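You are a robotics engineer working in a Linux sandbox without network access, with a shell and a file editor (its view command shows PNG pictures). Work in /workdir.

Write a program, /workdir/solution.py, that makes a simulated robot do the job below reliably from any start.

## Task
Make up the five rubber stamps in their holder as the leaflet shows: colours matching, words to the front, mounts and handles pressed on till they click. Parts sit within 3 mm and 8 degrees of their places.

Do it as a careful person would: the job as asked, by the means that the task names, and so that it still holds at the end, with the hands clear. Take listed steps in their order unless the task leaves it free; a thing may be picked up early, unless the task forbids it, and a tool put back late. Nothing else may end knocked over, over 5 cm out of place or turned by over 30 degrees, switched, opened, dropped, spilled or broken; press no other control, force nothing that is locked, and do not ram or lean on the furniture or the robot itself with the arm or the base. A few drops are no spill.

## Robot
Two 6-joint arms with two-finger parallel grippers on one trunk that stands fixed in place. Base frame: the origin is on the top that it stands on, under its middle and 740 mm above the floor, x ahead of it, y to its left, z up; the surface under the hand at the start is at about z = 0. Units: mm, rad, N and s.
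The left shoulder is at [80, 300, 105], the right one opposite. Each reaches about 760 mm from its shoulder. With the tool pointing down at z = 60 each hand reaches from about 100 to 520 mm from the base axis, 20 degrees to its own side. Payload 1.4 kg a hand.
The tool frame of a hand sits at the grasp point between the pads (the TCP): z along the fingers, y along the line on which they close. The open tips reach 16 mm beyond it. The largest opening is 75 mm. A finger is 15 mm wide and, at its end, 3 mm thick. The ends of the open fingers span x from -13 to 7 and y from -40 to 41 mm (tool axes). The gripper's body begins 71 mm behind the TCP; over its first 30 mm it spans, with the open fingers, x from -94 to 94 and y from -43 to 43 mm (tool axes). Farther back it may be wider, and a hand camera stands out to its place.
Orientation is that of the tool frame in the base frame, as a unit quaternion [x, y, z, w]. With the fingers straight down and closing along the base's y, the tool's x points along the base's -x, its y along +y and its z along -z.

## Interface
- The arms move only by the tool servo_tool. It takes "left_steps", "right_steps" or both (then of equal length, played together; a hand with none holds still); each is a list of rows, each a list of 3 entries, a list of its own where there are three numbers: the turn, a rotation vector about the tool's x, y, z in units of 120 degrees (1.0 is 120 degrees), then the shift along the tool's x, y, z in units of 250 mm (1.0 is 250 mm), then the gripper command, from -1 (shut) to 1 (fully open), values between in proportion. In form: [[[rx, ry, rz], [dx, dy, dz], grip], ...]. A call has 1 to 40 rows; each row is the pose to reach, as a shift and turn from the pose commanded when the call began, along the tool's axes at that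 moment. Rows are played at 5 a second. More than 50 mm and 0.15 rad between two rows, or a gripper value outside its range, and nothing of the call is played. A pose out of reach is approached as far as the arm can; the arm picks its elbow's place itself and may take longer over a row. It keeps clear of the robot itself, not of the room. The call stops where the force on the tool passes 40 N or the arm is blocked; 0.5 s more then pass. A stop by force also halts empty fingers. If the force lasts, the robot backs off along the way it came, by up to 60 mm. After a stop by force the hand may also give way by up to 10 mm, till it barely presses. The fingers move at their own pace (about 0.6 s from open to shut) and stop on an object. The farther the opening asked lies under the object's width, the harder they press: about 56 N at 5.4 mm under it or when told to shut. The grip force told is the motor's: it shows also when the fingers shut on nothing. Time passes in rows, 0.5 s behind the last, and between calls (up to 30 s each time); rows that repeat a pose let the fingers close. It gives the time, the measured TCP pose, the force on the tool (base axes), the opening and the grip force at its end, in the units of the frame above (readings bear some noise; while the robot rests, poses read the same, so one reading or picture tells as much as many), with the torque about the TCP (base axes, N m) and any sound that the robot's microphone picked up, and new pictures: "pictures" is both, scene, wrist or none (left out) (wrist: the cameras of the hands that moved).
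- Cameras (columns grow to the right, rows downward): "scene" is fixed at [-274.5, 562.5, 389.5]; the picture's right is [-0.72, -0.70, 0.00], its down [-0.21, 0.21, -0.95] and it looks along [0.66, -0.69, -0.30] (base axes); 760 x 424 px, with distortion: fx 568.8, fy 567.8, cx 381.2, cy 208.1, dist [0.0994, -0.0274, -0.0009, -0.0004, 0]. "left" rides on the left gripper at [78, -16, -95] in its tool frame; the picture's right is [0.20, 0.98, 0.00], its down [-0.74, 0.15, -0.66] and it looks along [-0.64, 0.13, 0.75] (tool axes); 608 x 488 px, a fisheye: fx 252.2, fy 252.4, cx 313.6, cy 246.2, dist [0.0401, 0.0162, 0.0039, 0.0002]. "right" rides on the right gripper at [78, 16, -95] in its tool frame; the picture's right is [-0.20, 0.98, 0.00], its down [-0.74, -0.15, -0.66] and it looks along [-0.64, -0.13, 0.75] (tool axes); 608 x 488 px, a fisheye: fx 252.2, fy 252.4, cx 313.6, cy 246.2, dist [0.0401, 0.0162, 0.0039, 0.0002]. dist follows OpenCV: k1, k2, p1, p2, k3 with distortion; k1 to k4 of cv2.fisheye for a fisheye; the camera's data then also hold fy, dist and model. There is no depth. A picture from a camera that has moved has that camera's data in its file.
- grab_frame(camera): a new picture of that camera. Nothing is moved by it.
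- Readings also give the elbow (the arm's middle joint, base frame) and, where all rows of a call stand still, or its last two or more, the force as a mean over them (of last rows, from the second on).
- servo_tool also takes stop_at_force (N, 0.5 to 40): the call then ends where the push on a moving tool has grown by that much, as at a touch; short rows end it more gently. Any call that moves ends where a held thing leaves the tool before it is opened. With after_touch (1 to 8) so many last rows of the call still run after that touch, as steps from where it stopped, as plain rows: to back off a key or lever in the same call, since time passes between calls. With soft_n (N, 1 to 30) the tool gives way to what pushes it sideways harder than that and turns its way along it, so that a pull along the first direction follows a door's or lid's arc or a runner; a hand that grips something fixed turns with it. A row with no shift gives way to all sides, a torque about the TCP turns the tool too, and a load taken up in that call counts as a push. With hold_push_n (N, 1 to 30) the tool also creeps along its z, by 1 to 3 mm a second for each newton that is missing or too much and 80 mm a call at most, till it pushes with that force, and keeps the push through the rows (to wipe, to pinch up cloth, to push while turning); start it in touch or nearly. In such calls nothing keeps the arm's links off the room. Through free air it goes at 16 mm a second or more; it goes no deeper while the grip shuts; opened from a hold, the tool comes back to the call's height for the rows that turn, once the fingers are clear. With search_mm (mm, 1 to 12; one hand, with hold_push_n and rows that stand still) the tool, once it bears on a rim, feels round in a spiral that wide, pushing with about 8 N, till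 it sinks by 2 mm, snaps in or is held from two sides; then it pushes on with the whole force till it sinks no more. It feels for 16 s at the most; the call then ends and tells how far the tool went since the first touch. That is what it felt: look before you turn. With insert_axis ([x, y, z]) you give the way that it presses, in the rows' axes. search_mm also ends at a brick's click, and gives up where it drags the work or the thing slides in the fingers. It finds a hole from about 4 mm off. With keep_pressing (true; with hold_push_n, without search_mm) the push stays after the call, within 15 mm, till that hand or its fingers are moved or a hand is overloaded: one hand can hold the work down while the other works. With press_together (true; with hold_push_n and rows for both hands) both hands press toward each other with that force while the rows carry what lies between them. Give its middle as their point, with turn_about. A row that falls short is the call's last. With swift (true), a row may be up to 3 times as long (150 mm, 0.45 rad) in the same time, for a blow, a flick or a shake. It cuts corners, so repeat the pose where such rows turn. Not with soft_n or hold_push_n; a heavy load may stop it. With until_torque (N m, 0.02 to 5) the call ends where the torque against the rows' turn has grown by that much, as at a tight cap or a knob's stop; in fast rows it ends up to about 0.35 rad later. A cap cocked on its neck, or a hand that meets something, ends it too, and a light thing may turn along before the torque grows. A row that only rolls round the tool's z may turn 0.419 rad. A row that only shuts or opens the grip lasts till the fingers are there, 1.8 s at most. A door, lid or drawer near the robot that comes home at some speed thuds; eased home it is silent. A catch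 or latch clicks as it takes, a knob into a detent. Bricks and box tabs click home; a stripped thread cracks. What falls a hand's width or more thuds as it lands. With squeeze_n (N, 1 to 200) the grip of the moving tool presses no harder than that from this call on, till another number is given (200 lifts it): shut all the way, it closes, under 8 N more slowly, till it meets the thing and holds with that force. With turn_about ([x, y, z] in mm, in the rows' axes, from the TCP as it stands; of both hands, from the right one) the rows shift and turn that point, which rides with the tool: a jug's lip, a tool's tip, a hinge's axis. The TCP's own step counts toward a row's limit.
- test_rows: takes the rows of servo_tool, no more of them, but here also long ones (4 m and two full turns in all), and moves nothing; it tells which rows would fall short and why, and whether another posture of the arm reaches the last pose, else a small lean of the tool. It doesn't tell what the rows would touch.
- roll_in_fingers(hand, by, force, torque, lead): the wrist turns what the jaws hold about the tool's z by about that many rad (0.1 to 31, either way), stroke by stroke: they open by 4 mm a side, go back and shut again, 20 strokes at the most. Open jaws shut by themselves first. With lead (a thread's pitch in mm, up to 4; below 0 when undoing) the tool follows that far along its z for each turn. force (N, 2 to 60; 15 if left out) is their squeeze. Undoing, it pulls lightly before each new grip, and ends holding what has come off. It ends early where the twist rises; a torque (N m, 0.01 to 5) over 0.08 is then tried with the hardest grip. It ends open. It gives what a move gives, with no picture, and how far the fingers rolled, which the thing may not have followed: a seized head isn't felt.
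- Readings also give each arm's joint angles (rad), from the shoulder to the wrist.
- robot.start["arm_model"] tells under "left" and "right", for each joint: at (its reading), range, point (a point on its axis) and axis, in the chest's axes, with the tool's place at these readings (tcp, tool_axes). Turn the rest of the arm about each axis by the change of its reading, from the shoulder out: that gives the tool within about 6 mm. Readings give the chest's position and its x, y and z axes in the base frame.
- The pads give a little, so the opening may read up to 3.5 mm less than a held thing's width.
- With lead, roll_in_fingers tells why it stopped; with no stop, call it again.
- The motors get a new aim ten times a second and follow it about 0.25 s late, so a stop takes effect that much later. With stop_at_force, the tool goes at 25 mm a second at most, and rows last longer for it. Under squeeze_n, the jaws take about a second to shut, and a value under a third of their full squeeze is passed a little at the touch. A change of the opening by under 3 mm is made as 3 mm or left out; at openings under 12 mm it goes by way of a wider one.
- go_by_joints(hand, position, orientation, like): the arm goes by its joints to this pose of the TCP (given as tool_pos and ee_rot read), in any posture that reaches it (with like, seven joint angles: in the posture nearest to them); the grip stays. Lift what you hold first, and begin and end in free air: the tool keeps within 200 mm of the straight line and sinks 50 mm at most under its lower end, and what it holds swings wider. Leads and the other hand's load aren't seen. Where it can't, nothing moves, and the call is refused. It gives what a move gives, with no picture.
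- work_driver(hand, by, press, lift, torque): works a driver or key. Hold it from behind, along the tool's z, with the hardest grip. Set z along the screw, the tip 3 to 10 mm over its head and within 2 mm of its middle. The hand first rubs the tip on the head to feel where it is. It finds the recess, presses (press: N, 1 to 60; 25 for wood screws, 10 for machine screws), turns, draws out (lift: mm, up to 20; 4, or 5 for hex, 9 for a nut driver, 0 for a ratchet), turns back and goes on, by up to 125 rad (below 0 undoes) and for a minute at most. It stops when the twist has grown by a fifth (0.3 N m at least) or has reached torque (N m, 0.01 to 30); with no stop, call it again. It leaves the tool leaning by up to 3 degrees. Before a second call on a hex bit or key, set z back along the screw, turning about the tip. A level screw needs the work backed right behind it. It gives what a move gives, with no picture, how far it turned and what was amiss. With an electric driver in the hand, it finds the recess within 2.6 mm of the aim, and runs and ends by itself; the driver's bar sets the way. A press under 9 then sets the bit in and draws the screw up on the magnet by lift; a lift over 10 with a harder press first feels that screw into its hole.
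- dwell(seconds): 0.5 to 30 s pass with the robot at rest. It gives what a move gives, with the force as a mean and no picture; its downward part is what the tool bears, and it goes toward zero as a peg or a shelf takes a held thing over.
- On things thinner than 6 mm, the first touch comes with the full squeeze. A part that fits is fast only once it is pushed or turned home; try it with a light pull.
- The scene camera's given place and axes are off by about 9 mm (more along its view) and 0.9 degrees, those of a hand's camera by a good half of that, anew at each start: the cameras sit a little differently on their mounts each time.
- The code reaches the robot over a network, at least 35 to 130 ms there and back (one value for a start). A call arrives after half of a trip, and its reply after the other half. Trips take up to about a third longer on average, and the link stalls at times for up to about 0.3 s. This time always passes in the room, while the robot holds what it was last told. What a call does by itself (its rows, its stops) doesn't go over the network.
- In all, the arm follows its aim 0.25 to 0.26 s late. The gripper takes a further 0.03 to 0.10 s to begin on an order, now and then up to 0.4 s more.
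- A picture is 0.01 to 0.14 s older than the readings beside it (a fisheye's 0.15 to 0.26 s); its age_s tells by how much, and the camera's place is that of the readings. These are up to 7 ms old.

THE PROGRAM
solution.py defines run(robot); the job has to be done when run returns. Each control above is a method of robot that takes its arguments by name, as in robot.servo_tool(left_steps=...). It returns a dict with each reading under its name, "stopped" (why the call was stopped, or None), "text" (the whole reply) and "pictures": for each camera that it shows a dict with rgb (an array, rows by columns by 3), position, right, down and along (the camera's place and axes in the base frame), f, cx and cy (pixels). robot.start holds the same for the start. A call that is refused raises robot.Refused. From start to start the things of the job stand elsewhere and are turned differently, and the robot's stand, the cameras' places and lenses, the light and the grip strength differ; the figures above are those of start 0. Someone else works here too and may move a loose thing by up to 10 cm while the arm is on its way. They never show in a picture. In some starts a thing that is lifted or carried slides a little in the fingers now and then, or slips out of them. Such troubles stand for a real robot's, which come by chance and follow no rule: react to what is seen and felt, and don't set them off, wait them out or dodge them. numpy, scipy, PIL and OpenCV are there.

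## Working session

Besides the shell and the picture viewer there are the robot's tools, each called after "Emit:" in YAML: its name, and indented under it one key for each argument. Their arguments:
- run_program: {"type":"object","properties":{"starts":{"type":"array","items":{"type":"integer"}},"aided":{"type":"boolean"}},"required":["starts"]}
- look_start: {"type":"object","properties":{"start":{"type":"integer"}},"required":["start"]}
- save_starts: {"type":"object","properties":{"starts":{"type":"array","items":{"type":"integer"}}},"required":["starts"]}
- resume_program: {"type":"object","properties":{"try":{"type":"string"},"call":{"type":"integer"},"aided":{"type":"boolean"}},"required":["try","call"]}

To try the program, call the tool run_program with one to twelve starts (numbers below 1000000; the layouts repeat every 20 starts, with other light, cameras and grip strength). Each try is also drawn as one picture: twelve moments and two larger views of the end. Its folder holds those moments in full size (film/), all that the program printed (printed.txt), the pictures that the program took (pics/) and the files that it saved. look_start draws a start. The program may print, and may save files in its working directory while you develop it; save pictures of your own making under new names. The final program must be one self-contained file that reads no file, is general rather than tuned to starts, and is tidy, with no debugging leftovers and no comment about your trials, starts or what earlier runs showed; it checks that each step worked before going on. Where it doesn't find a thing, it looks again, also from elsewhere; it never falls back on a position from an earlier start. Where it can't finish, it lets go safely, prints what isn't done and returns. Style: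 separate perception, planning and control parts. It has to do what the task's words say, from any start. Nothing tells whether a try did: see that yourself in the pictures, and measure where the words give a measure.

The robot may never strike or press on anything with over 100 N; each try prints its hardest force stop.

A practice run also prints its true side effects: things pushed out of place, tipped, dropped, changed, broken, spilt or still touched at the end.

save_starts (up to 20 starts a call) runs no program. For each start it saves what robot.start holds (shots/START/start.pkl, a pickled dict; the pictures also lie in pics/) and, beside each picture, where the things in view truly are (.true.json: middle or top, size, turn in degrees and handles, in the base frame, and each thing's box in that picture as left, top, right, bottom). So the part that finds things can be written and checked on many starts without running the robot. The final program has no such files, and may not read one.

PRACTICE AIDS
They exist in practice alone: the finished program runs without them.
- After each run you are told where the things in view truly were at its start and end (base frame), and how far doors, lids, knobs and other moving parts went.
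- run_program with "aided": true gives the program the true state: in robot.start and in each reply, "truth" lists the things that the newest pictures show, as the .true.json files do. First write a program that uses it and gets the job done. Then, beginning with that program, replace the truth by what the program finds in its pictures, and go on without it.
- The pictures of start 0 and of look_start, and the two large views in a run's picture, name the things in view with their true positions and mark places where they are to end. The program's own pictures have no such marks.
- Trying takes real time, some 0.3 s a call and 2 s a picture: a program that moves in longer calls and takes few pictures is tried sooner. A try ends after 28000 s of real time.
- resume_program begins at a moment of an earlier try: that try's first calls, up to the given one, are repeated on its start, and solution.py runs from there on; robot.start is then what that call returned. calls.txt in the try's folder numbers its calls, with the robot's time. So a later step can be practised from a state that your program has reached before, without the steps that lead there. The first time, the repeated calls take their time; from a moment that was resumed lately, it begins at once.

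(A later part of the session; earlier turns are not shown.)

```bash
cd /workdir; ls; ls dev; wc -l dev/*.py; cat solution.py
```

```text
dev
lay.py
lay.txt
pics
plotlay.py
runs
shots
solution.py
start0
__pycache__
am.py
base.py
cam.py
fing.pkl
fit0.pkl
fit11.pkl
fit8.pkl
fitb0.pkl
fitb11.pkl
fitb8.pkl
mont.py
t1.py
t10.py
t11.py
t12.py
t2.py
t3.py
t4.py
t5.py
t6.py
t7.py
t8.py
t9.py
   18 dev/am.py
   54 dev/base.py
   33 dev/cam.py
   16 dev/mont.py
   18 dev/t1.py
    8 dev/t10.py
   61 dev/t11.py
   11 dev/t12.py
   62 dev/t2.py
   16 dev/t3.py
   35 dev/t4.py
   28 dev/t5.py
   31 dev/t6.py
   36 dev/t7.py
   11 dev/t8.py
   21 dev/t9.py
  459 total
import sys;sys.path.insert(0,'/workdir/dev')
from base import *
def polar(h,az,r,z,lean): return pose([*(BASE[h]+r*np.array([np.cos(np.radians(az)),np.sin(np.radians(az))])),z],az,lean)
def run(robot):
    a=Arm(robot,'right');b=Arm(robot,'left');log=[]
    for arm,azs,r in((b,(5,-30,-65,-100,-135,-60,10),170),(a,(-60,-28,4,36,68,0),220)):
        M=arm.meas();d=M[:2,3]-BASE[arm.h];az=np.degrees(np.arctan2(d[1],d[0]))
        arm.go(polar(arm.h,az,r+20,max(140,M[2,3]-10),20))
        for i,az in enumerate(azs):
            far=(i>=5 and arm is a) or (i>=5 and arm is b)
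            arm.go(polar(arm.h,az,r+(20 if far else 0),260 if far else 195,38 if far else 22),hold=1);p=arm.shot()['pictures'][arm.h]
            log.append((arm.h,{k:v for k,v in arm.last.items() if k!='pictures'},p))
    pickle.dump(log,open('log.pkl','wb'))
```

```bash
cd /workdir; cat dev/base.py dev/cam.py; cat lay.py
```

```text
import numpy as np, cv2, pickle, os
from scipy.spatial.transform import Rotation as Rot
np.set_printoptions(precision=2,suppress=True,linewidth=200)
def rx(a): return Rot.from_rotvec([a,0,0]).as_matrix()
def ry(a): return Rot.from_rotvec([0,a,0]).as_matrix()
def rz(a): return Rot.from_rotvec([0,0,a]).as_matrix()
def T(R,p):
    M=np.eye(4);M[:3,:3]=R;M[:3,3]=p;return M
inv=np.linalg.inv
DOWN=np.diag([-1.,1,-1])
BASE={'left':np.array([60.,300]),'right':np.array([60.,-300])}
LO=np.array([-2.58,-1.535,0.035,-1.535,0.035,-2.059]);HI=np.array([2.58,2.059,3.054,1.535,3.106,2.059])
def ik(h,M):
    R=M[:3,:3];w=M[:3,3]-R@np.array([44,0,166.3])
    d=w[:2]-BASE[h];q1=np.arctan2(d[1],d[0]);r=np.hypot(*d)-20;z=w[2]-105
    A=rz(-q1)@R@DOWN
    p,a,b=Rot.from_matrix(A).as_euler('YXZ')
    r+=74*np.sin(p);z+=74*np.cos(p)
    L1,L2=264,np.hypot(245,60);D=np.hypot(r,z)
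    if D>L1+L2 or D<20: return None
    e1=np.arctan2(z,r)+np.arccos((L1**2+D*D-L2**2)/(2*L1*D))
    e2=np.arctan2(z-L1*np.sin(e1),r-L1*np.cos(e1))
    q2=np.pi/2-e1;f=np.arctan2(60,245)-e2
    return np.array([q1,q2,f-q2+np.pi/2,p-f+np.pi/2,np.pi/2-a,-b])
def ok(h,M,m=0.03):
    q=ik(h,M);return q is not None and (q>LO+m).all() and (q<HI-m).all()
def pose(p,yaw=0,lean=0):
    return T(rz(np.radians(yaw))@ry(-np.radians(lean))@DOWN,p)
class Arm:
    def __init__(s,robot,h):
        s.r=robot;s.h=h;s.last=robot.start;s.cmd=s.meas();s.grip=1.;s.log=[];s.verbose=False
    def meas(s): return T(Rot.from_quat(s.last[s.h+'_ee_rot']).as_matrix(),s.last[s.h+'_tool_pos'])
    def go(s,M,grip=None,step=40,hold=0,**k):
        assert ok(s.h,M),M
        D=inv(s.meas())@M;rv=Rot.from_matrix(D[:3,:3]).as_rotvec();t=D[:3,3]
        n=int(max(1,np.ceil(np.linalg.norm(t)/step),np.ceil(np.linalg.norm(rv)/0.14)))
        if grip is not None: s.grip=grip
        rows=[[list(map(float,rv*f/np.radians(120))),list(map(float,t*f/250)),float(s.grip)] for f in list(np.arange(1,n+1)/n)+[1]*hold]
        s.last=s.r.servo_tool(**{s.h+'_steps':rows},**k)
        s.cmd=M.copy()
        E=inv(M)@s.meas()
        if s.verbose: print(s.h,'t',s.last['time'],'goal',M[:3,3],'err',s.meas()[:3,3]-M[:3,3],np.degrees(Rot.from_matrix(E[:3,:3]).as_rotvec()),'F',s.last[s.h+'_ft_force'],'w',s.last[s.h+'_gripper_width'],s.last['stopped'])
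        return s.last
    def shot(s,tag=''):
        r=s.r.grab_frame(camera=s.h);s.log.append((tag,s.cmd.copy(),r,s.last));return r

def truth(start):
    import sys;sys.path.insert(0,'/workdir')
    import json,glob
    d={}
    for f in glob.glob(f'/workdir/shots/{start%20}/pics/*.true.json'):
        for t in json.load(open(f))['things']: d[t['name']]=t
    return d
def startno(): return int(os.getcwd().split('start')[-1].split('_')[0])
from base import *
class Cam:
    def __init__(s,p):
        s.f=np.array([p['f'],p['fy']]);s.c=np.array([p['cx'],p['cy']]);s.k=np.array(p['dist'])
        s.th=np.linspace(0,1.5,600);s.td=s.dis(s.th)
    def dis(s,t):
        t2=t*t;k=s.k;return t*(1+t2*(k[0]+t2*(k[1]+t2*(k[2]+t2*k[3]))))
    def proj(s,P):
        r=np.hypot(P[...,0],P[...,1])+1e-9;t=np.arctan2(r,P[...,2])
        return P[...,:2]*(s.dis(t)/r)[...,None]*s.f+s.c
    def ray(s,uv):
        m=(np.asarray(uv,float)-s.c)/s.f;d=np.linalg.norm(m,axis=-1)+1e-12;t=np.interp(d,s.td,s.th)
        return np.concatenate([m*(np.sin(t)/d)[...,None],np.cos(t)[...,None]],-1)
def campose(p):
    R=np.array([p['right'],p['down'],p['along']]).T
    return T(Rot.from_matrix(R).as_matrix(),p['position'])
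def tf(M,P): return np.asarray(P,float)@M[:3,:3].T+M[:3,3]
def se3(v): return T(Rot.from_rotvec(v[3:6]).as_matrix(),v[:3])
def lg(M): return np.r_[M[:3,3],Rot.from_matrix(M[:3,:3]).as_rotvec()]
def rectify(img,cam,O,xr,yr,z,res):
    "O: object in camera"
    x=np.arange(xr[0],xr[1],res);y=np.arange(yr[1],yr[0],-res);X,Y=np.meshgrid(x,y)
    uv=cam.proj(tf(O,np.stack([X,Y,X*0+z],-1))).astype(np.float32)
    return cv2.remap(img,uv[...,0],uv[...,1],cv2.INTER_CUBIC)
def objT(t): return T(rz(np.radians(t['yaw'])),[t['centre'][0],t['centre'][1],0])
def bgr(im,g=True):
    im=im[...,::-1]
    if g: im=np.clip(im*max(1,min(4,220/np.percentile(im,98))),0,255)
    return np.ascontiguousarray(im).astype(np.uint8)
import json,glob
def loadpic(f):
    p=json.load(open(f[:-4]+'.json'));p['rgb']=cv2.imread(f)[...,::-1].copy();return p
def pics(run,h): return [loadpic(f) for f in sorted(glob.glob(f'/workdir/runs/{run}/pics/*_{h}.png'))[1:]]
import json,glob,pickle,numpy as np,cv2
def truth(s):
    d={}
    for f in glob.glob(f'shots/{s}/pics/*.true.json'):
        for t in json.load(open(f))['things']: d[t['name']]=t
    return d
if __name__=='__main__':
    ims=[]
    for s in range(20):
        d=truth(s); st=pickle.load(open(f'shots/{s}/start.pkl','rb'))
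        print('---',s,len(d),st['left_tool_pos'],st['right_tool_pos'],st['chest position'],st['pictures']['scene']['position'])
        for n in sorted(d,key=lambda n:n.split()[-1]+n):
            t=d[n]; print('  ',n,t['centre'],t['size'],t['yaw'],t['tilt'],{k:v for k,v in t.items() if k not in('name','centre','size','yaw','tilt','foot_top_z','box')} or '')
```

```bash
cd /workdir; cat dev/t2.py dev/t4.py dev/t11.py dev/mont.py; head -60 lay.txt
```

```text
from cam import *
import sys
from scipy.optimize import least_squares
from scipy.ndimage import map_coordinates
PX=[(-155.5,-98.1),(-78.1,-26.7),(-6.7,38.7),(58.7,100.1),(120.1,155.5)];PW=[27.4,33.4,27.4,37.4,31.4]
def model():
    P=[];D=[];N=[];I=[]
    def rect(x0,x1,y0,y1,sg,k):
        c=np.array([[x0,y0],[x1,y0],[x1,y1],[x0,y1]])
        for j in range(4):
            a,b=c[j],c[(j+1)%4];L=np.linalg.norm(b-a);d=(b-a)/L
            for s in np.arange(4,L-3,3.):
                P.append([*(a+d*s),21]);D.append([*d,0]);N.append([d[1]*sg,-d[0]*sg,0]);I.append(k*4+j)
    for k,((x0,x1),w) in enumerate(zip(PX,PW)): rect(x0,x1,-w/2,w/2,-1,k)
    rect(-167.5,167.5,-35,35,1,5)
    return map(np.array,(P,D,N,I))
P,D,N,I=model()
def feat(rgb):
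    f=np.log(cv2.GaussianBlur(rgb.astype(np.float32),(0,0),0.6)+8);return f
def measure(F,cam,O,S):
    Pc=tf(O,P);uv=cam.proj(Pc);t=cam.proj(tf(O,P+D))-uv;t/=np.linalg.norm(t,axis=1)[:,None]
    n=np.c_[t[:,1],-t[:,0]];n*=np.sign(((cam.proj(tf(O,P+N))-uv)*n).sum(1))[:,None]
    s=np.arange(-S-1,S+1.01,0.5);pr=0
    for al in(-1.5,0,1.5):
        q=(uv[:,None]+n[:,None]*s[None,:,None]+t[:,None]*al).astype(np.float32)
        pr=pr+cv2.remap(F,q[...,0],q[...,1],cv2.INTER_CUBIC)/3
    pr=np.exp(pr);pr/=pr.mean(1,keepdims=True)
    g=pr[:,2:]-pr[:,:-2];s=s[1:-1]
    sc=np.where((I<20)[:,None],-g.mean(2),np.linalg.norm(g,axis=2))
    j=np.argmax((sc*np.exp(-(s/S)**2/2))[:,1:-1],1)+1;r=np.arange(len(P))
    a,b,c=sc[r,j-1],sc[r,j],sc[r,j+1];off=s[j]+0.5*np.clip(0.5*(a-c)/np.minimum(a-2*b+c,-1e-6),-1,1)
    good=(b>0.03)&(np.linalg.norm(uv-cam.c,axis=1)<290)&(uv[:,1]>5)&(uv[:,1]<330)
    return uv+n*off[:,None],n,good
def fit(p,O):
    cam=Cam(p);F=feat(p['rgb'])
    best=None
    im=rectify(F,cam,O,(-240,240),(-110,110),21,2.);v=rectify(np.ones(F.shape[:2],np.float32)*(p['rgb'].max(2)>25),cam,O,(-240,240),(-110,110),21,2.)
    g=im.mean(2);g=(g-cv2.GaussianBlur(g,(0,0),6)).clip(-.3,.3)*v
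    for a in np.arange(-10,10.1,2):
      for sc in(0.93,1,1.07):
        Tm=np.zeros((70,190),np.float32);R=rz(np.radians(a))[:2,:2]*sc
        def poly(x0,x1,y,val):
            c=np.array([[x0,-y],[x1,-y],[x1,y],[x0,y]])@R.T;cv2.fillPoly(Tm,[np.int32(np.c_[95+c[:,0]/2,35-c[:,1]/2]*16)],val,8,4)
        poly(-167,167,28,0.4)
        for (x0,x1),w in zip(PX,PW):poly(x0,x1,w/2,-0.6)
        r=cv2.matchTemplate(g,Tm,cv2.TM_CCORR)/sc**2;_,m,_,l=cv2.minMaxLoc(r)
        if best is None or m>best[0]:best=(m,a,-240+2*(l[0]+95),110-2*(l[1]+35),sc)
    O=O@T(rz(np.radians(best[1])),[best[2],best[3],0]);O[:3,3]/=best[4]
    for S in(12,9,6,4,3,2,2):
        q,n,good=measure(F,cam,O,S)
        f=lambda v:((cam.proj(tf(O@se3(v*[1,1,1,.01,.01,.01]),P))-q)*n).sum(1)[good]
        r=least_squares(f,np.zeros(6),loss='cauchy',f_scale=S/6,max_nfev=10);O=O@se3(r.x*[1,1,1,.01,.01,.01])
    return O,q,n,good,r.fun
if __name__=='__main__':
  for s in(0,8,11):
    a,b=pickle.load(open(f'runs/006_start{s}/log.pkl','rb'));H=objT(truth(s)['stamp holder']);out=[]
    for i,(tag,cmd,r,last) in enumerate(a):
        if tag!='holder':continue
        p=r['pictures']['right'];O,q,n,good,res=fit(p,inv(campose(p))@H)
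        out.append(dict(O=O,q=q,n=n,good=good,res=res,C=campose(p),H=H,last={k:v for k,v in last.items() if k!='pictures'},cam=Cam(p),i=i,cmd=cmd))
    print(s,np.array([(abs(o['res'])<0.7).mean() for o in out]))
    pickle.dump(out,open(f'dev/fit{s}.pkl','wb'))
from cam import *
from scipy.optimize import least_squares
np.set_printoptions(precision=2)
def fk(h,q):
    A=T(rz(q[0]),[*BASE[h],105])@T(ry(q[1]),[20,0,0]);B=A@T(ry(q[2]-np.pi/2),[0,0,264]);C=B@T(ry(q[3]-np.pi/2),[245,0,60])
    D=C@T(rx(np.pi/2-q[4]),[0,0,-74]);E=D@T(rz(-q[5]),[0,0,0])
    return E@T(DOWN,[-44,0,-166.3]),[A,B,C,D,E]
def torq(h,q):
    M,F=fk(h,q);ms=[(1.4,[0,0,132]),(1.0,[120,0,50]),(0.45,[10,0,-50]),(0.4,[0,0,-10]),(0.7,[-10,0,-70])]
    ax=[1,1,1,0,2];sg=[1,1,1,-1,-1];t=[0]
    for j in range(5):
        tau=sum(np.cross(tf(F[k],ms[k][1])-F[j][:3,3],[0,0,-9.81*ms[k][0]]) for k in range(j,5))/1000
        t.append(sg[j]*tau@F[j][:3,ax[j]])
    return np.array(t)
if __name__=='__main__':
 for s in(0,8,11):
    out=pickle.load(open(f'dev/fitb{s}.pkl','rb'));h='right'
    Ms=[T(Rot.from_quat(o['last']['right_ee_rot']).as_matrix(),o['last']['right_tool_pos']) for o in out]
    X=np.mean([lg(inv(M)@o['C']) for M,o in zip(Ms,out)],0);print('cam',X[:3],se3(X)[:3,:3].ravel().round(4).tolist(),np.std([lg(inv(M)@o['C']) for M,o in zip(Ms,out)],0)*[1,1,1,57,57,57]);X=se3(X)
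    qs=np.array([ik(h,o['C']@inv(X)) for o in out]);qr=np.array([np.delete(o['last']['right_joint angles'],2) for o in out]);print('dq',np.degrees((qs-qr).mean(0)),np.degrees((qs-qr).std(0)))
    ts=np.array([torq(h,q) for q in qs]);dirs=np.sign(np.diff(qs,axis=0,prepend=qs[:1]))
    for name,use in(('off',[]),('sag',[0]),('sag+sign',[0,1]),('sag+dir',[0,2]),('sag+gain',[0,3]),('all',[0,1,2,3])):
        def f(v):
            r=[]
            for o,q,t,d in zip(out,qs,ts,dirs):
                fe=[t,np.tanh(t/0.05),d,q-qs.mean(0)]
                dq=v[:6]+sum(v[15+6*k:21+6*k]*fe[u] for k,u in enumerate(use))
                C=fk(h,q+np.radians(dq))[0]@X@se3(v[6:12]*[1,1,1,.01745,.01745,.01745])
                Ct=o['H']@T(rz(v[14]*.01745),[v[12],v[13],0])@inv(o['O'])
                E=Ct@inv(X)@inv(C@inv(X));pt=(C@inv(X))[:3,3]
                r.append(np.r_[tf(E,pt)-pt,np.degrees(lg(E)[3:])])
            return np.array(r)
        pri=np.r_[[1/5]*6,[1/5]*3,[1/.5]*3,[1/.3]*3,[1/3]*6*len(use)]
        r=least_squares(lambda v:np.r_[(f(v)*[1,1,1,4,4,4]).ravel(),v*pri],np.zeros(len(pri)),loss='soft_l1',max_nfev=12)
        print(s,name,'rms',f(r.x).std(0),'off',r.x[:6],'cam',r.x[6:12],r.x[15:])
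from cam import *
from scipy.optimize import least_squares
XR=T(Rot.from_matrix(np.array([[-.2026,-.7387,-.6429],[.9793,-.1528,-.133],[0,-.6565,.7543]])).as_matrix(),[78,16.2,-95])
XL=T(np.diag([1,-1,1]),[0,0,0])@XR@T(np.diag([-1,1,1]),[0,0,0]);XN=dict(left=XL,right=XR)
V0=np.array([[-48,2,-40],[-6,0,16],[4,0,16],[4,3,15],[4,7,-7],[0,26,-46.]])
NS=[16,4,2,8,14]
def pts(V,w):
    P=[];D=[];N=[]
    for sg in(-1,1):
        W=np.c_[V[:,0],sg*(w/2+V[:,1]),V[:,2]]
        for a,b,n in zip(W[:-1],W[1:],NS):
            for s in (np.arange(n)+.5)/n: P.append(a+(b-a)*s);D.append((b-a)/np.linalg.norm(b-a));N.append(sg)
    return np.array(P),np.array(D),np.array(N)
def geo(cam,O,V,w):
    P,D,N=pts(V,w);uv=cam.proj(tf(O,P));t=cam.proj(tf(O,P+D))-uv;t/=np.linalg.norm(t,axis=1)[:,None]
    return uv,np.c_[t[:,1],-t[:,0]]*N[:,None],t
def meas(g,cam,O,V,w,S):
    uv,n,t=geo(cam,O,V,w);s=np.arange(-S-1,S+1.01,.5);pr=0
    for al in(-1,0,1):
        q=(uv[:,None]+n[:,None]*s[None,:,None]+t[:,None]*al).astype(np.float32);pr=pr+cv2.remap(g,q[...,0],q[...,1],cv2.INTER_CUBIC)
    sc=(pr[:,2:]-pr[:,:-2])/pr.mean(1,keepdims=True);s=s[1:-1]
    j=np.argmax((sc*np.exp(-(s/S)**2/2))[:,1:-1],1)+1;r=np.arange(len(uv))
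    a,b,c=sc[r,j-1],sc[r,j],sc[r,j+1];off=s[j]+0.5*np.clip(0.5*(a-c)/np.minimum(a-2*b+c,-1e-6),-1,1)
    return uv+n*off[:,None],n,b>0.08
obs=[]
for s in range(20):
    st=pickle.load(open(f'shots/{s}/start.pkl','rb'));obs.append((s,'right',st['pictures']['right'],st['right_gripper_width']))
for s in(0,8,11):
    a,b=pickle.load(open(f'runs/006_start{s}/log.pkl','rb'))
    for h,l in(('right',a),('left',b)):
        for k in(0,1,2): obs.append((s,h,l[k][2]['pictures'][h],l[k][3][h+'_gripper_width']))
keys=sorted({o[:2] for o in obs});mo={k:np.zeros(6) for k in keys};cam=Cam(obs[0][2])
G=[cv2.GaussianBlur(o[2]['rgb'].astype(np.float32).mean(2),(0,0),.6) for o in obs]
Of=lambda k,m:inv(XN[k[1]]@se3(m*[1,1,1,.01745,.01745,.01745]))
V=V0.copy()
for k in keys:
    i=[j for j,o in enumerate(obs) if o[:2]==k][0];g=np.log(cv2.GaussianBlur(G[i],(0,0),1.5)+5);best=(-1e9,)
    for dx in range(-14,15,2):
      for dy in range(-14,15,2):
        for dz in range(-21,22,7):
            m=np.array([dx,dy,dz,0,0,0.]);uv,n,t=geo(cam,Of(k,m),V,obs[i][3]);q=np.stack([uv+3*n,uv-3*n]).astype(np.float32);v=cv2.remap(g,q[...,0],q[...,1],cv2.INTER_LINEAR)
            sc=np.clip(v[0]-v[1],-.5,.5).sum()
            if sc>best[0]:best=(sc,m)
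    mo[k]=best[1]
free=np.ones((6,3),bool);free[0,2]=free[5,2]=False;free[1,1]=free[2,1]=False
for S in(8,6,4,3,2,2,2):
    ms=[meas(g,cam,Of(o[:2],mo[o[:2]]),V,o[3],S) for g,o in zip(G,obs)]
    def f(v):
        W=V.copy();W[free]=v[:free.sum()];m=v[free.sum():].reshape(-1,6);r=[]
        for o,(q,n,g) in zip(obs,ms):
            r.append(((cam.proj(tf(Of(o[:2],m[keys.index(o[:2])]),pts(W,o[3])[0]))-q)*n).sum(1)[g])
        r=np.concatenate(r);return r,np.r_[(m/[5,5,7,.5,.5,.5]).ravel(),(W-V0)[free]/8]
    v=np.r_[V[free],np.ravel([mo[k] for k in keys])]
    for it in range(1):
        r,p=f(v);w=np.r_[1/(1+(r/(S/5))**2)/0.5**2,p*0+1];r0=np.r_[r,p]
        J=np.array([(np.r_[f(v+e*1e-3)]-r0)/1e-3 for e in np.eye(len(v))]).T;v=v-np.linalg.solve(J.T@(J*w[:,None]),J.T@(w*r0))
    V[free]=v[:free.sum()];mo=dict(zip(keys,v[free.sum():].reshape(-1,6)));print(S,1.48*np.median(abs(f(v)[0])))
print(V.round(2).tolist())
for k in keys:
    if k[0] in(0,8,11):print(k,mo[k])
print(np.mean(list(mo.values()),0),np.std(list(mo.values()),0));pickle.dump((V,mo),open('dev/fing.pkl','wb'))
import sys,cv2,numpy as np
def mont(fs,out,cols=2,scale=1.0,crop=None,gain=True,flip=True):
    t=[]
    for f in fs:
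        im=cv2.imread(f) if isinstance(f,str) else f
        if crop: im=im[crop[1]:crop[3],crop[0]:crop[2]]
        if gain:
            g=min(4,200/max(1,np.percentile(im,90))); im=np.clip(im*max(g,1.),0,255).astype(np.uint8)
        if flip: im=im[::-1,::-1]
        im=cv2.resize(im,None,fx=scale,fy=scale,interpolation=cv2.INTER_CUBIC if scale>1 else cv2.INTER_AREA)
        if isinstance(f,str): cv2.putText(im,f.split('/')[-1][:-4],(5,15),0,0.5,(255,0,255),1)
        t.append(im)
    while len(t)%cols: t.append(t[0]*0)
    cv2.imwrite(out,np.vstack([np.hstack(t[i:i+cols]) for i in range(0,len(t),cols)]))
if __name__=='__main__':
    mont(sys.argv[4:],sys.argv[1],int(sys.argv[2]),float(sys.argv[3]))
--- 0 16 [398.0, 296.5, 109.6] [397.6, -297.2, 118.0] [0.0, 0.3, 105.2] [-274.5  562.5  389.5]
   blue stamp die [309.0, 81.0, 8.0] [56.0, 26.0, 16.0] -158.0 0 
   green stamp die [417.0, 156.0, 8.0] [44.0, 26.0, 16.0] 70.0 0 
   red stamp die [294.0, 266.0, 8.0] [50.0, 32.0, 16.0] -77.0 0 
   white stamp die [166.0, 36.0, 8.0] [34.0, 30.0, 16.0] 140.0 0 
   yellow stamp die [530.0, 87.0, 8.0] [40.0, 36.0, 16.0] 134.0 0 
   blue stamp handle [434.0, -303.0, 35.0] [27.0, 27.0, 58.0] -98.0 0 
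   green stamp handle [425.0, -364.0, 35.0] [27.0, 27.0, 58.0] -98.0 0 
   red stamp handle [458.0, -19.0, 11.0] [27.0, 27.0, 58.0] 113.0 81 
   white stamp handle [442.0, -241.0, 35.0] [27.0, 27.0, 58.0] -98.0 0 
   yellow stamp handle [450.0, -180.0, 35.0] [27.0, 27.0, 58.0] -98.0 0 
   stamp holder [271.0, -198.0, 10.0] [335.0, 70.0, 21.0] -79.0 0 
   copy stamp mount [334.0, -483.0, 9.0] [44.0, 26.0, 18.0] 118.0 0 
   paid stamp mount [396.0, -439.0, 9.0] [40.0, 36.0, 18.0] -102.0 0 
   received stamp mount [480.0, -498.0, 9.0] [56.0, 26.0, 18.0] -151.0 0 
   urgent stamp mount [452.0, -612.0, 9.0] [50.0, 32.0, 18.0] -113.0 0 
   void stamp mount [216.0, -471.0, 9.0] [34.0, 30.0, 18.0] -68.0 0 
--- 1 16 [295.3, 244.1, 145.4] [398.9, -296.8, 117.0] [0.0, 0.0, 104.9] [-451.4  310.3  333.7]
   blue stamp die [71.0, 161.0, 8.0] [56.0, 26.0, 16.0] 164.0 0 
   green stamp die [360.0, 64.0, 8.0] [44.0, 26.0, 16.0] 122.0 0 
   red stamp die [153.0, -158.0, 8.0] [50.0, 32.0, 16.0] 45.0 0 
   white stamp die [291.0, 213.0, 8.0] [34.0, 30.0, 16.0] 5.0 0 
   yellow stamp die [185.0, 75.0, 8.0] [40.0, 36.0, 16.0] 139.0 0 
   blue stamp handle [406.0, -77.0, 35.0] [27.0, 27.0, 58.0] -46.0 0 
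   green stamp handle [449.0, -121.0, 35.0] [27.0, 27.0, 58.0] -46.0 0 
   red stamp handle [277.0, 57.0, 35.0] [27.0, 27.0, 58.0] -46.0 0 
   white stamp handle [363.0, -32.0, 35.0] [27.0, 27.0, 58.0] -46.0 0 
   yellow stamp handle [320.0, 12.0, 35.0] [27.0, 27.0, 58.0] -46.0 0 
   stamp holder [278.0, -125.0, 10.0] [335.0, 70.0, 21.0] -44.0 0 
   copy stamp mount [479.0, -391.0, 9.0] [44.0, 26.0, 18.0] -16.0 0 
   paid stamp mount [475.0, -253.0, 9.0] [40.0, 36.0, 18.0] -111.0 0 
   received stamp mount [587.0, -197.0, 9.0] [56.0, 26.0, 18.0] -53.0 0 
   urgent stamp mount [657.0, -321.0, 9.0] [50.0, 32.0, 18.0] -63.0 0 
   void stamp mount [532.0, -500.0, 9.0] [34.0, 30.0, 18.0] -29.0 0 
--- 2 16 [307.3, 296.5, 179.4] [397.6, -296.7, 118.1] [0.2, 0.1, 105.1] [-787.7  350.2  419.9]
   blue stamp die [225.0, 124.0, 8.0] [56.0, 26.0, 16.0] -110.0 0 
   green stamp die [228.0, 17.0, 8.0] [44.0, 26.0, 16.0] 54.0 0 
   red stamp die [136.0, 116.0, 8.0] [50.0, 32.0, 16.0] 122.0 0 
   white stamp die [365.0, 38.0, 8.0] [34.0, 30.0, 16.0] -87.0 0 
   yellow stamp die [251.0, 239.0, 8.0] [40.0, 36.0, 16.0] -32.0 0 
   blue stamp handle [414.0, -145.0, 35.0] [27.0, 27.0, 58.0] -50.0 0 
   green stamp handle [454.0, -193.0, 35.0] [27.0, 27.0, 58.0] -50.0 0 
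   red stamp handle [294.0, -3.0, 35.0] [27.0, 27.0, 58.0] -50.0 0 
   white stamp handle [374.0, -98.0, 35.0] [27.0, 27.0, 58.0] -50.0 0 
   yellow stamp handle [334.0, -51.0, 35.0] [27.0, 27.0, 58.0] -50.0 0 
   stamp holder [304.0, -193.0, 10.0] [335.0, 70.0, 21.0] -39.0 0 
   copy stamp mount [413.0, -413.0, 9.0] [44.0, 26.0, 18.0] -62.0 0 
   paid stamp mount [538.0, -268.0, 9.0] [40.0, 36.0, 18.0] -55.0 0 
   received stamp mount [581.0, -193.0, 9.0] [56.0, 26.0, 18.0] -45.0 0 
   urgent stamp mount [595.0, -303.0, 9.0] [50.0, 32.0, 18.0] 46.0 0 
   void stamp mount [543.0, -448.0, 9.0] [34.0, 30.0, 18.0] -46.0 0 
--- 3 16 [399.0, 296.9, 114.9] [187.3, -629.6, 117.6] [0.0, 0.1, 104.9] [-185.7  560.2  545.3]
   blue stamp die [507.0, 81.0, 8.0] [56.0, 26.0, 16.0] 173.0 0 
   green stamp die [378.0, 234.0, 8.0] [44.0, 26.0, 16.0] -113.0 0 
   red stamp die [232.0, 251.0, 8.0] [50.0, 32.0, 16.0] -5.0 0 
   white stamp die [426.0, -8.0, 8.0] [34.0, 30.0, 16.0] -52.0 0 
   yellow stamp die [337.0, 90.0, 8.0] [40.0, 36.0, 16.0] 121.0 0 
   blue stamp handle [402.0, -287.0, 35.0] [27.0, 27.0, 58.0] -87.0 0 
   green stamp handle [406.0, -349.0, 35.0] [27.0, 27.0, 58.0] -87.0 0 
   red stamp handle [392.0, -101.0, 35.0] [27.0, 27.0, 58.0] -87.0 0 
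```

```bash
cd /workdir; cat > dev/sv.py <<'E'
import sys;sys.path.insert(0,'/workdir/dev')
from cam import *
s=int(sys.argv[1])
L=pickle.load(open(f'/workdir/runs/009_start{s}/log.pkl','rb'))
ims=[cv2.resize(np.ascontiguousarray(p['rgb'][::-1,::-1,::-1]),None,fx=.66,fy=.66,interpolation=cv2.INTER_AREA) for h,r,p in L]
while len(ims)%4: ims.append(ims[0]*0)
cv2.imwrite('/workdir/pics/sv.png',np.vstack([np.hstack(ims[i:i+4]) for i in range(0,len(ims),4)]))
print(L[0][1].keys(),L[0][2].keys())
E
python dev/sv.py 20
```

```text
dict_keys(['stopped', 'text', 'time', 'left_tool_pos', 'left_ee_rot', 'left_ft_force', 'left_wrist_torque', 'left_gripper_width', 'left_grip_force', 'left_joint angles', 'left_elbow', 'right_tool_pos', 'right_ee_rot', 'right_ft_force', 'right_wrist_torque', 'right_gripper_width', 'right_grip_force', 'right_joint angles', 'right_elbow', "left joints allow a turn about the tool's z of", 'chest position', 'chest axes']) dict_keys(['position', 'right', 'down', 'along', 'f', 'cx', 'cy', 'fy', 'dist', 'model', 'age_s', 'rgb'])
```

View /workdir/pics/sv.png

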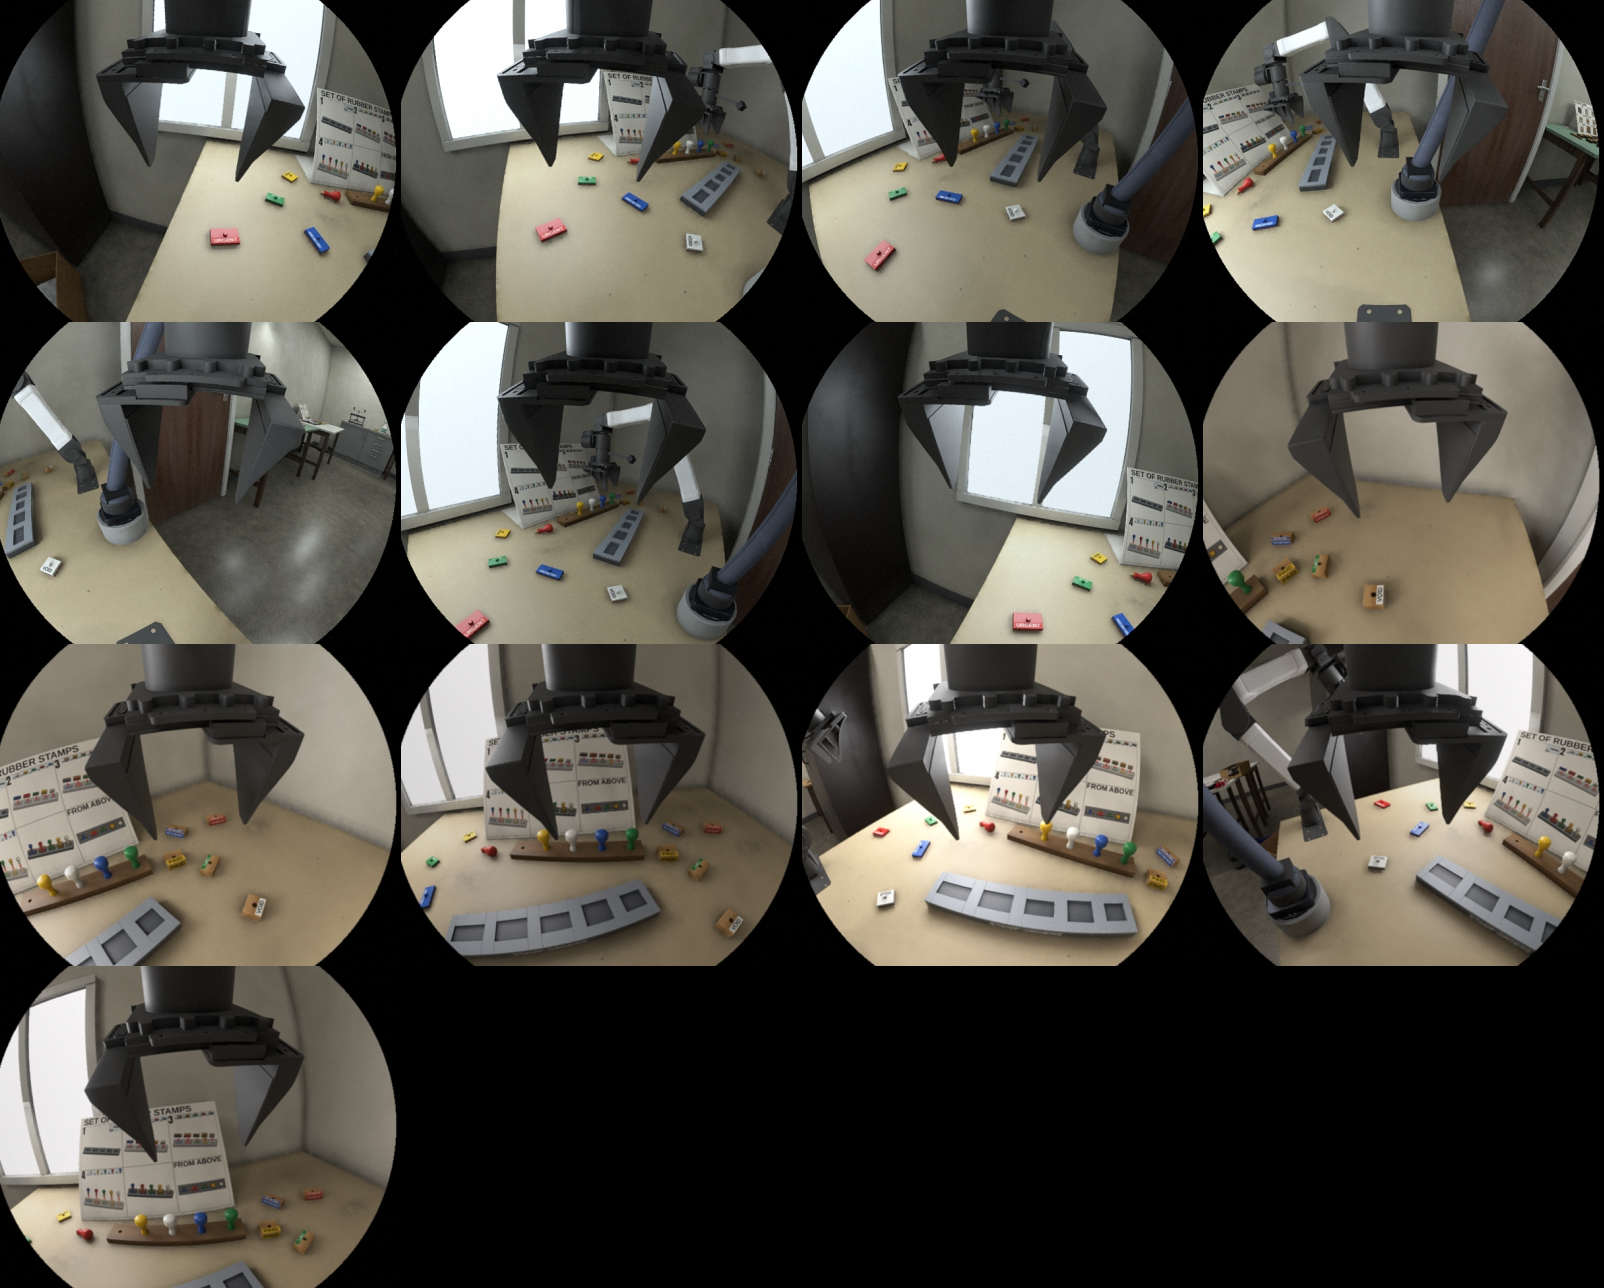

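```bash
cd /workdir; cat > dev/sv2.py <<'E'
import sys;sys.path.insert(0,'/workdir/dev')
from cam import *
ims=[]
for s in (21,25,27,29,32,33,35,36,37,38,39):
    L=pickle.load(open(f'/workdir/runs/009_start{s}/log.pkl','rb'))
    for k in (1,9):
        ims.append(cv2.resize(np.ascontiguousarray(L[k][2]['rgb'][:380][::-1,::-1,::-1]),None,fx=.7,fy=.7,interpolation=cv2.INTER_AREA))
        cv2.putText(ims[-1],str(s),(5,15),0,.5,(255,0,255))
while len(ims)%4: ims.append(ims[0]*0)
cv2.imwrite('/workdir/pics/sv.png',np.vstack([np.hstack(ims[i:i+4]) for i in range(0,len(ims),4)]))
E
python dev/sv2.py
```

```text
(no output)
```

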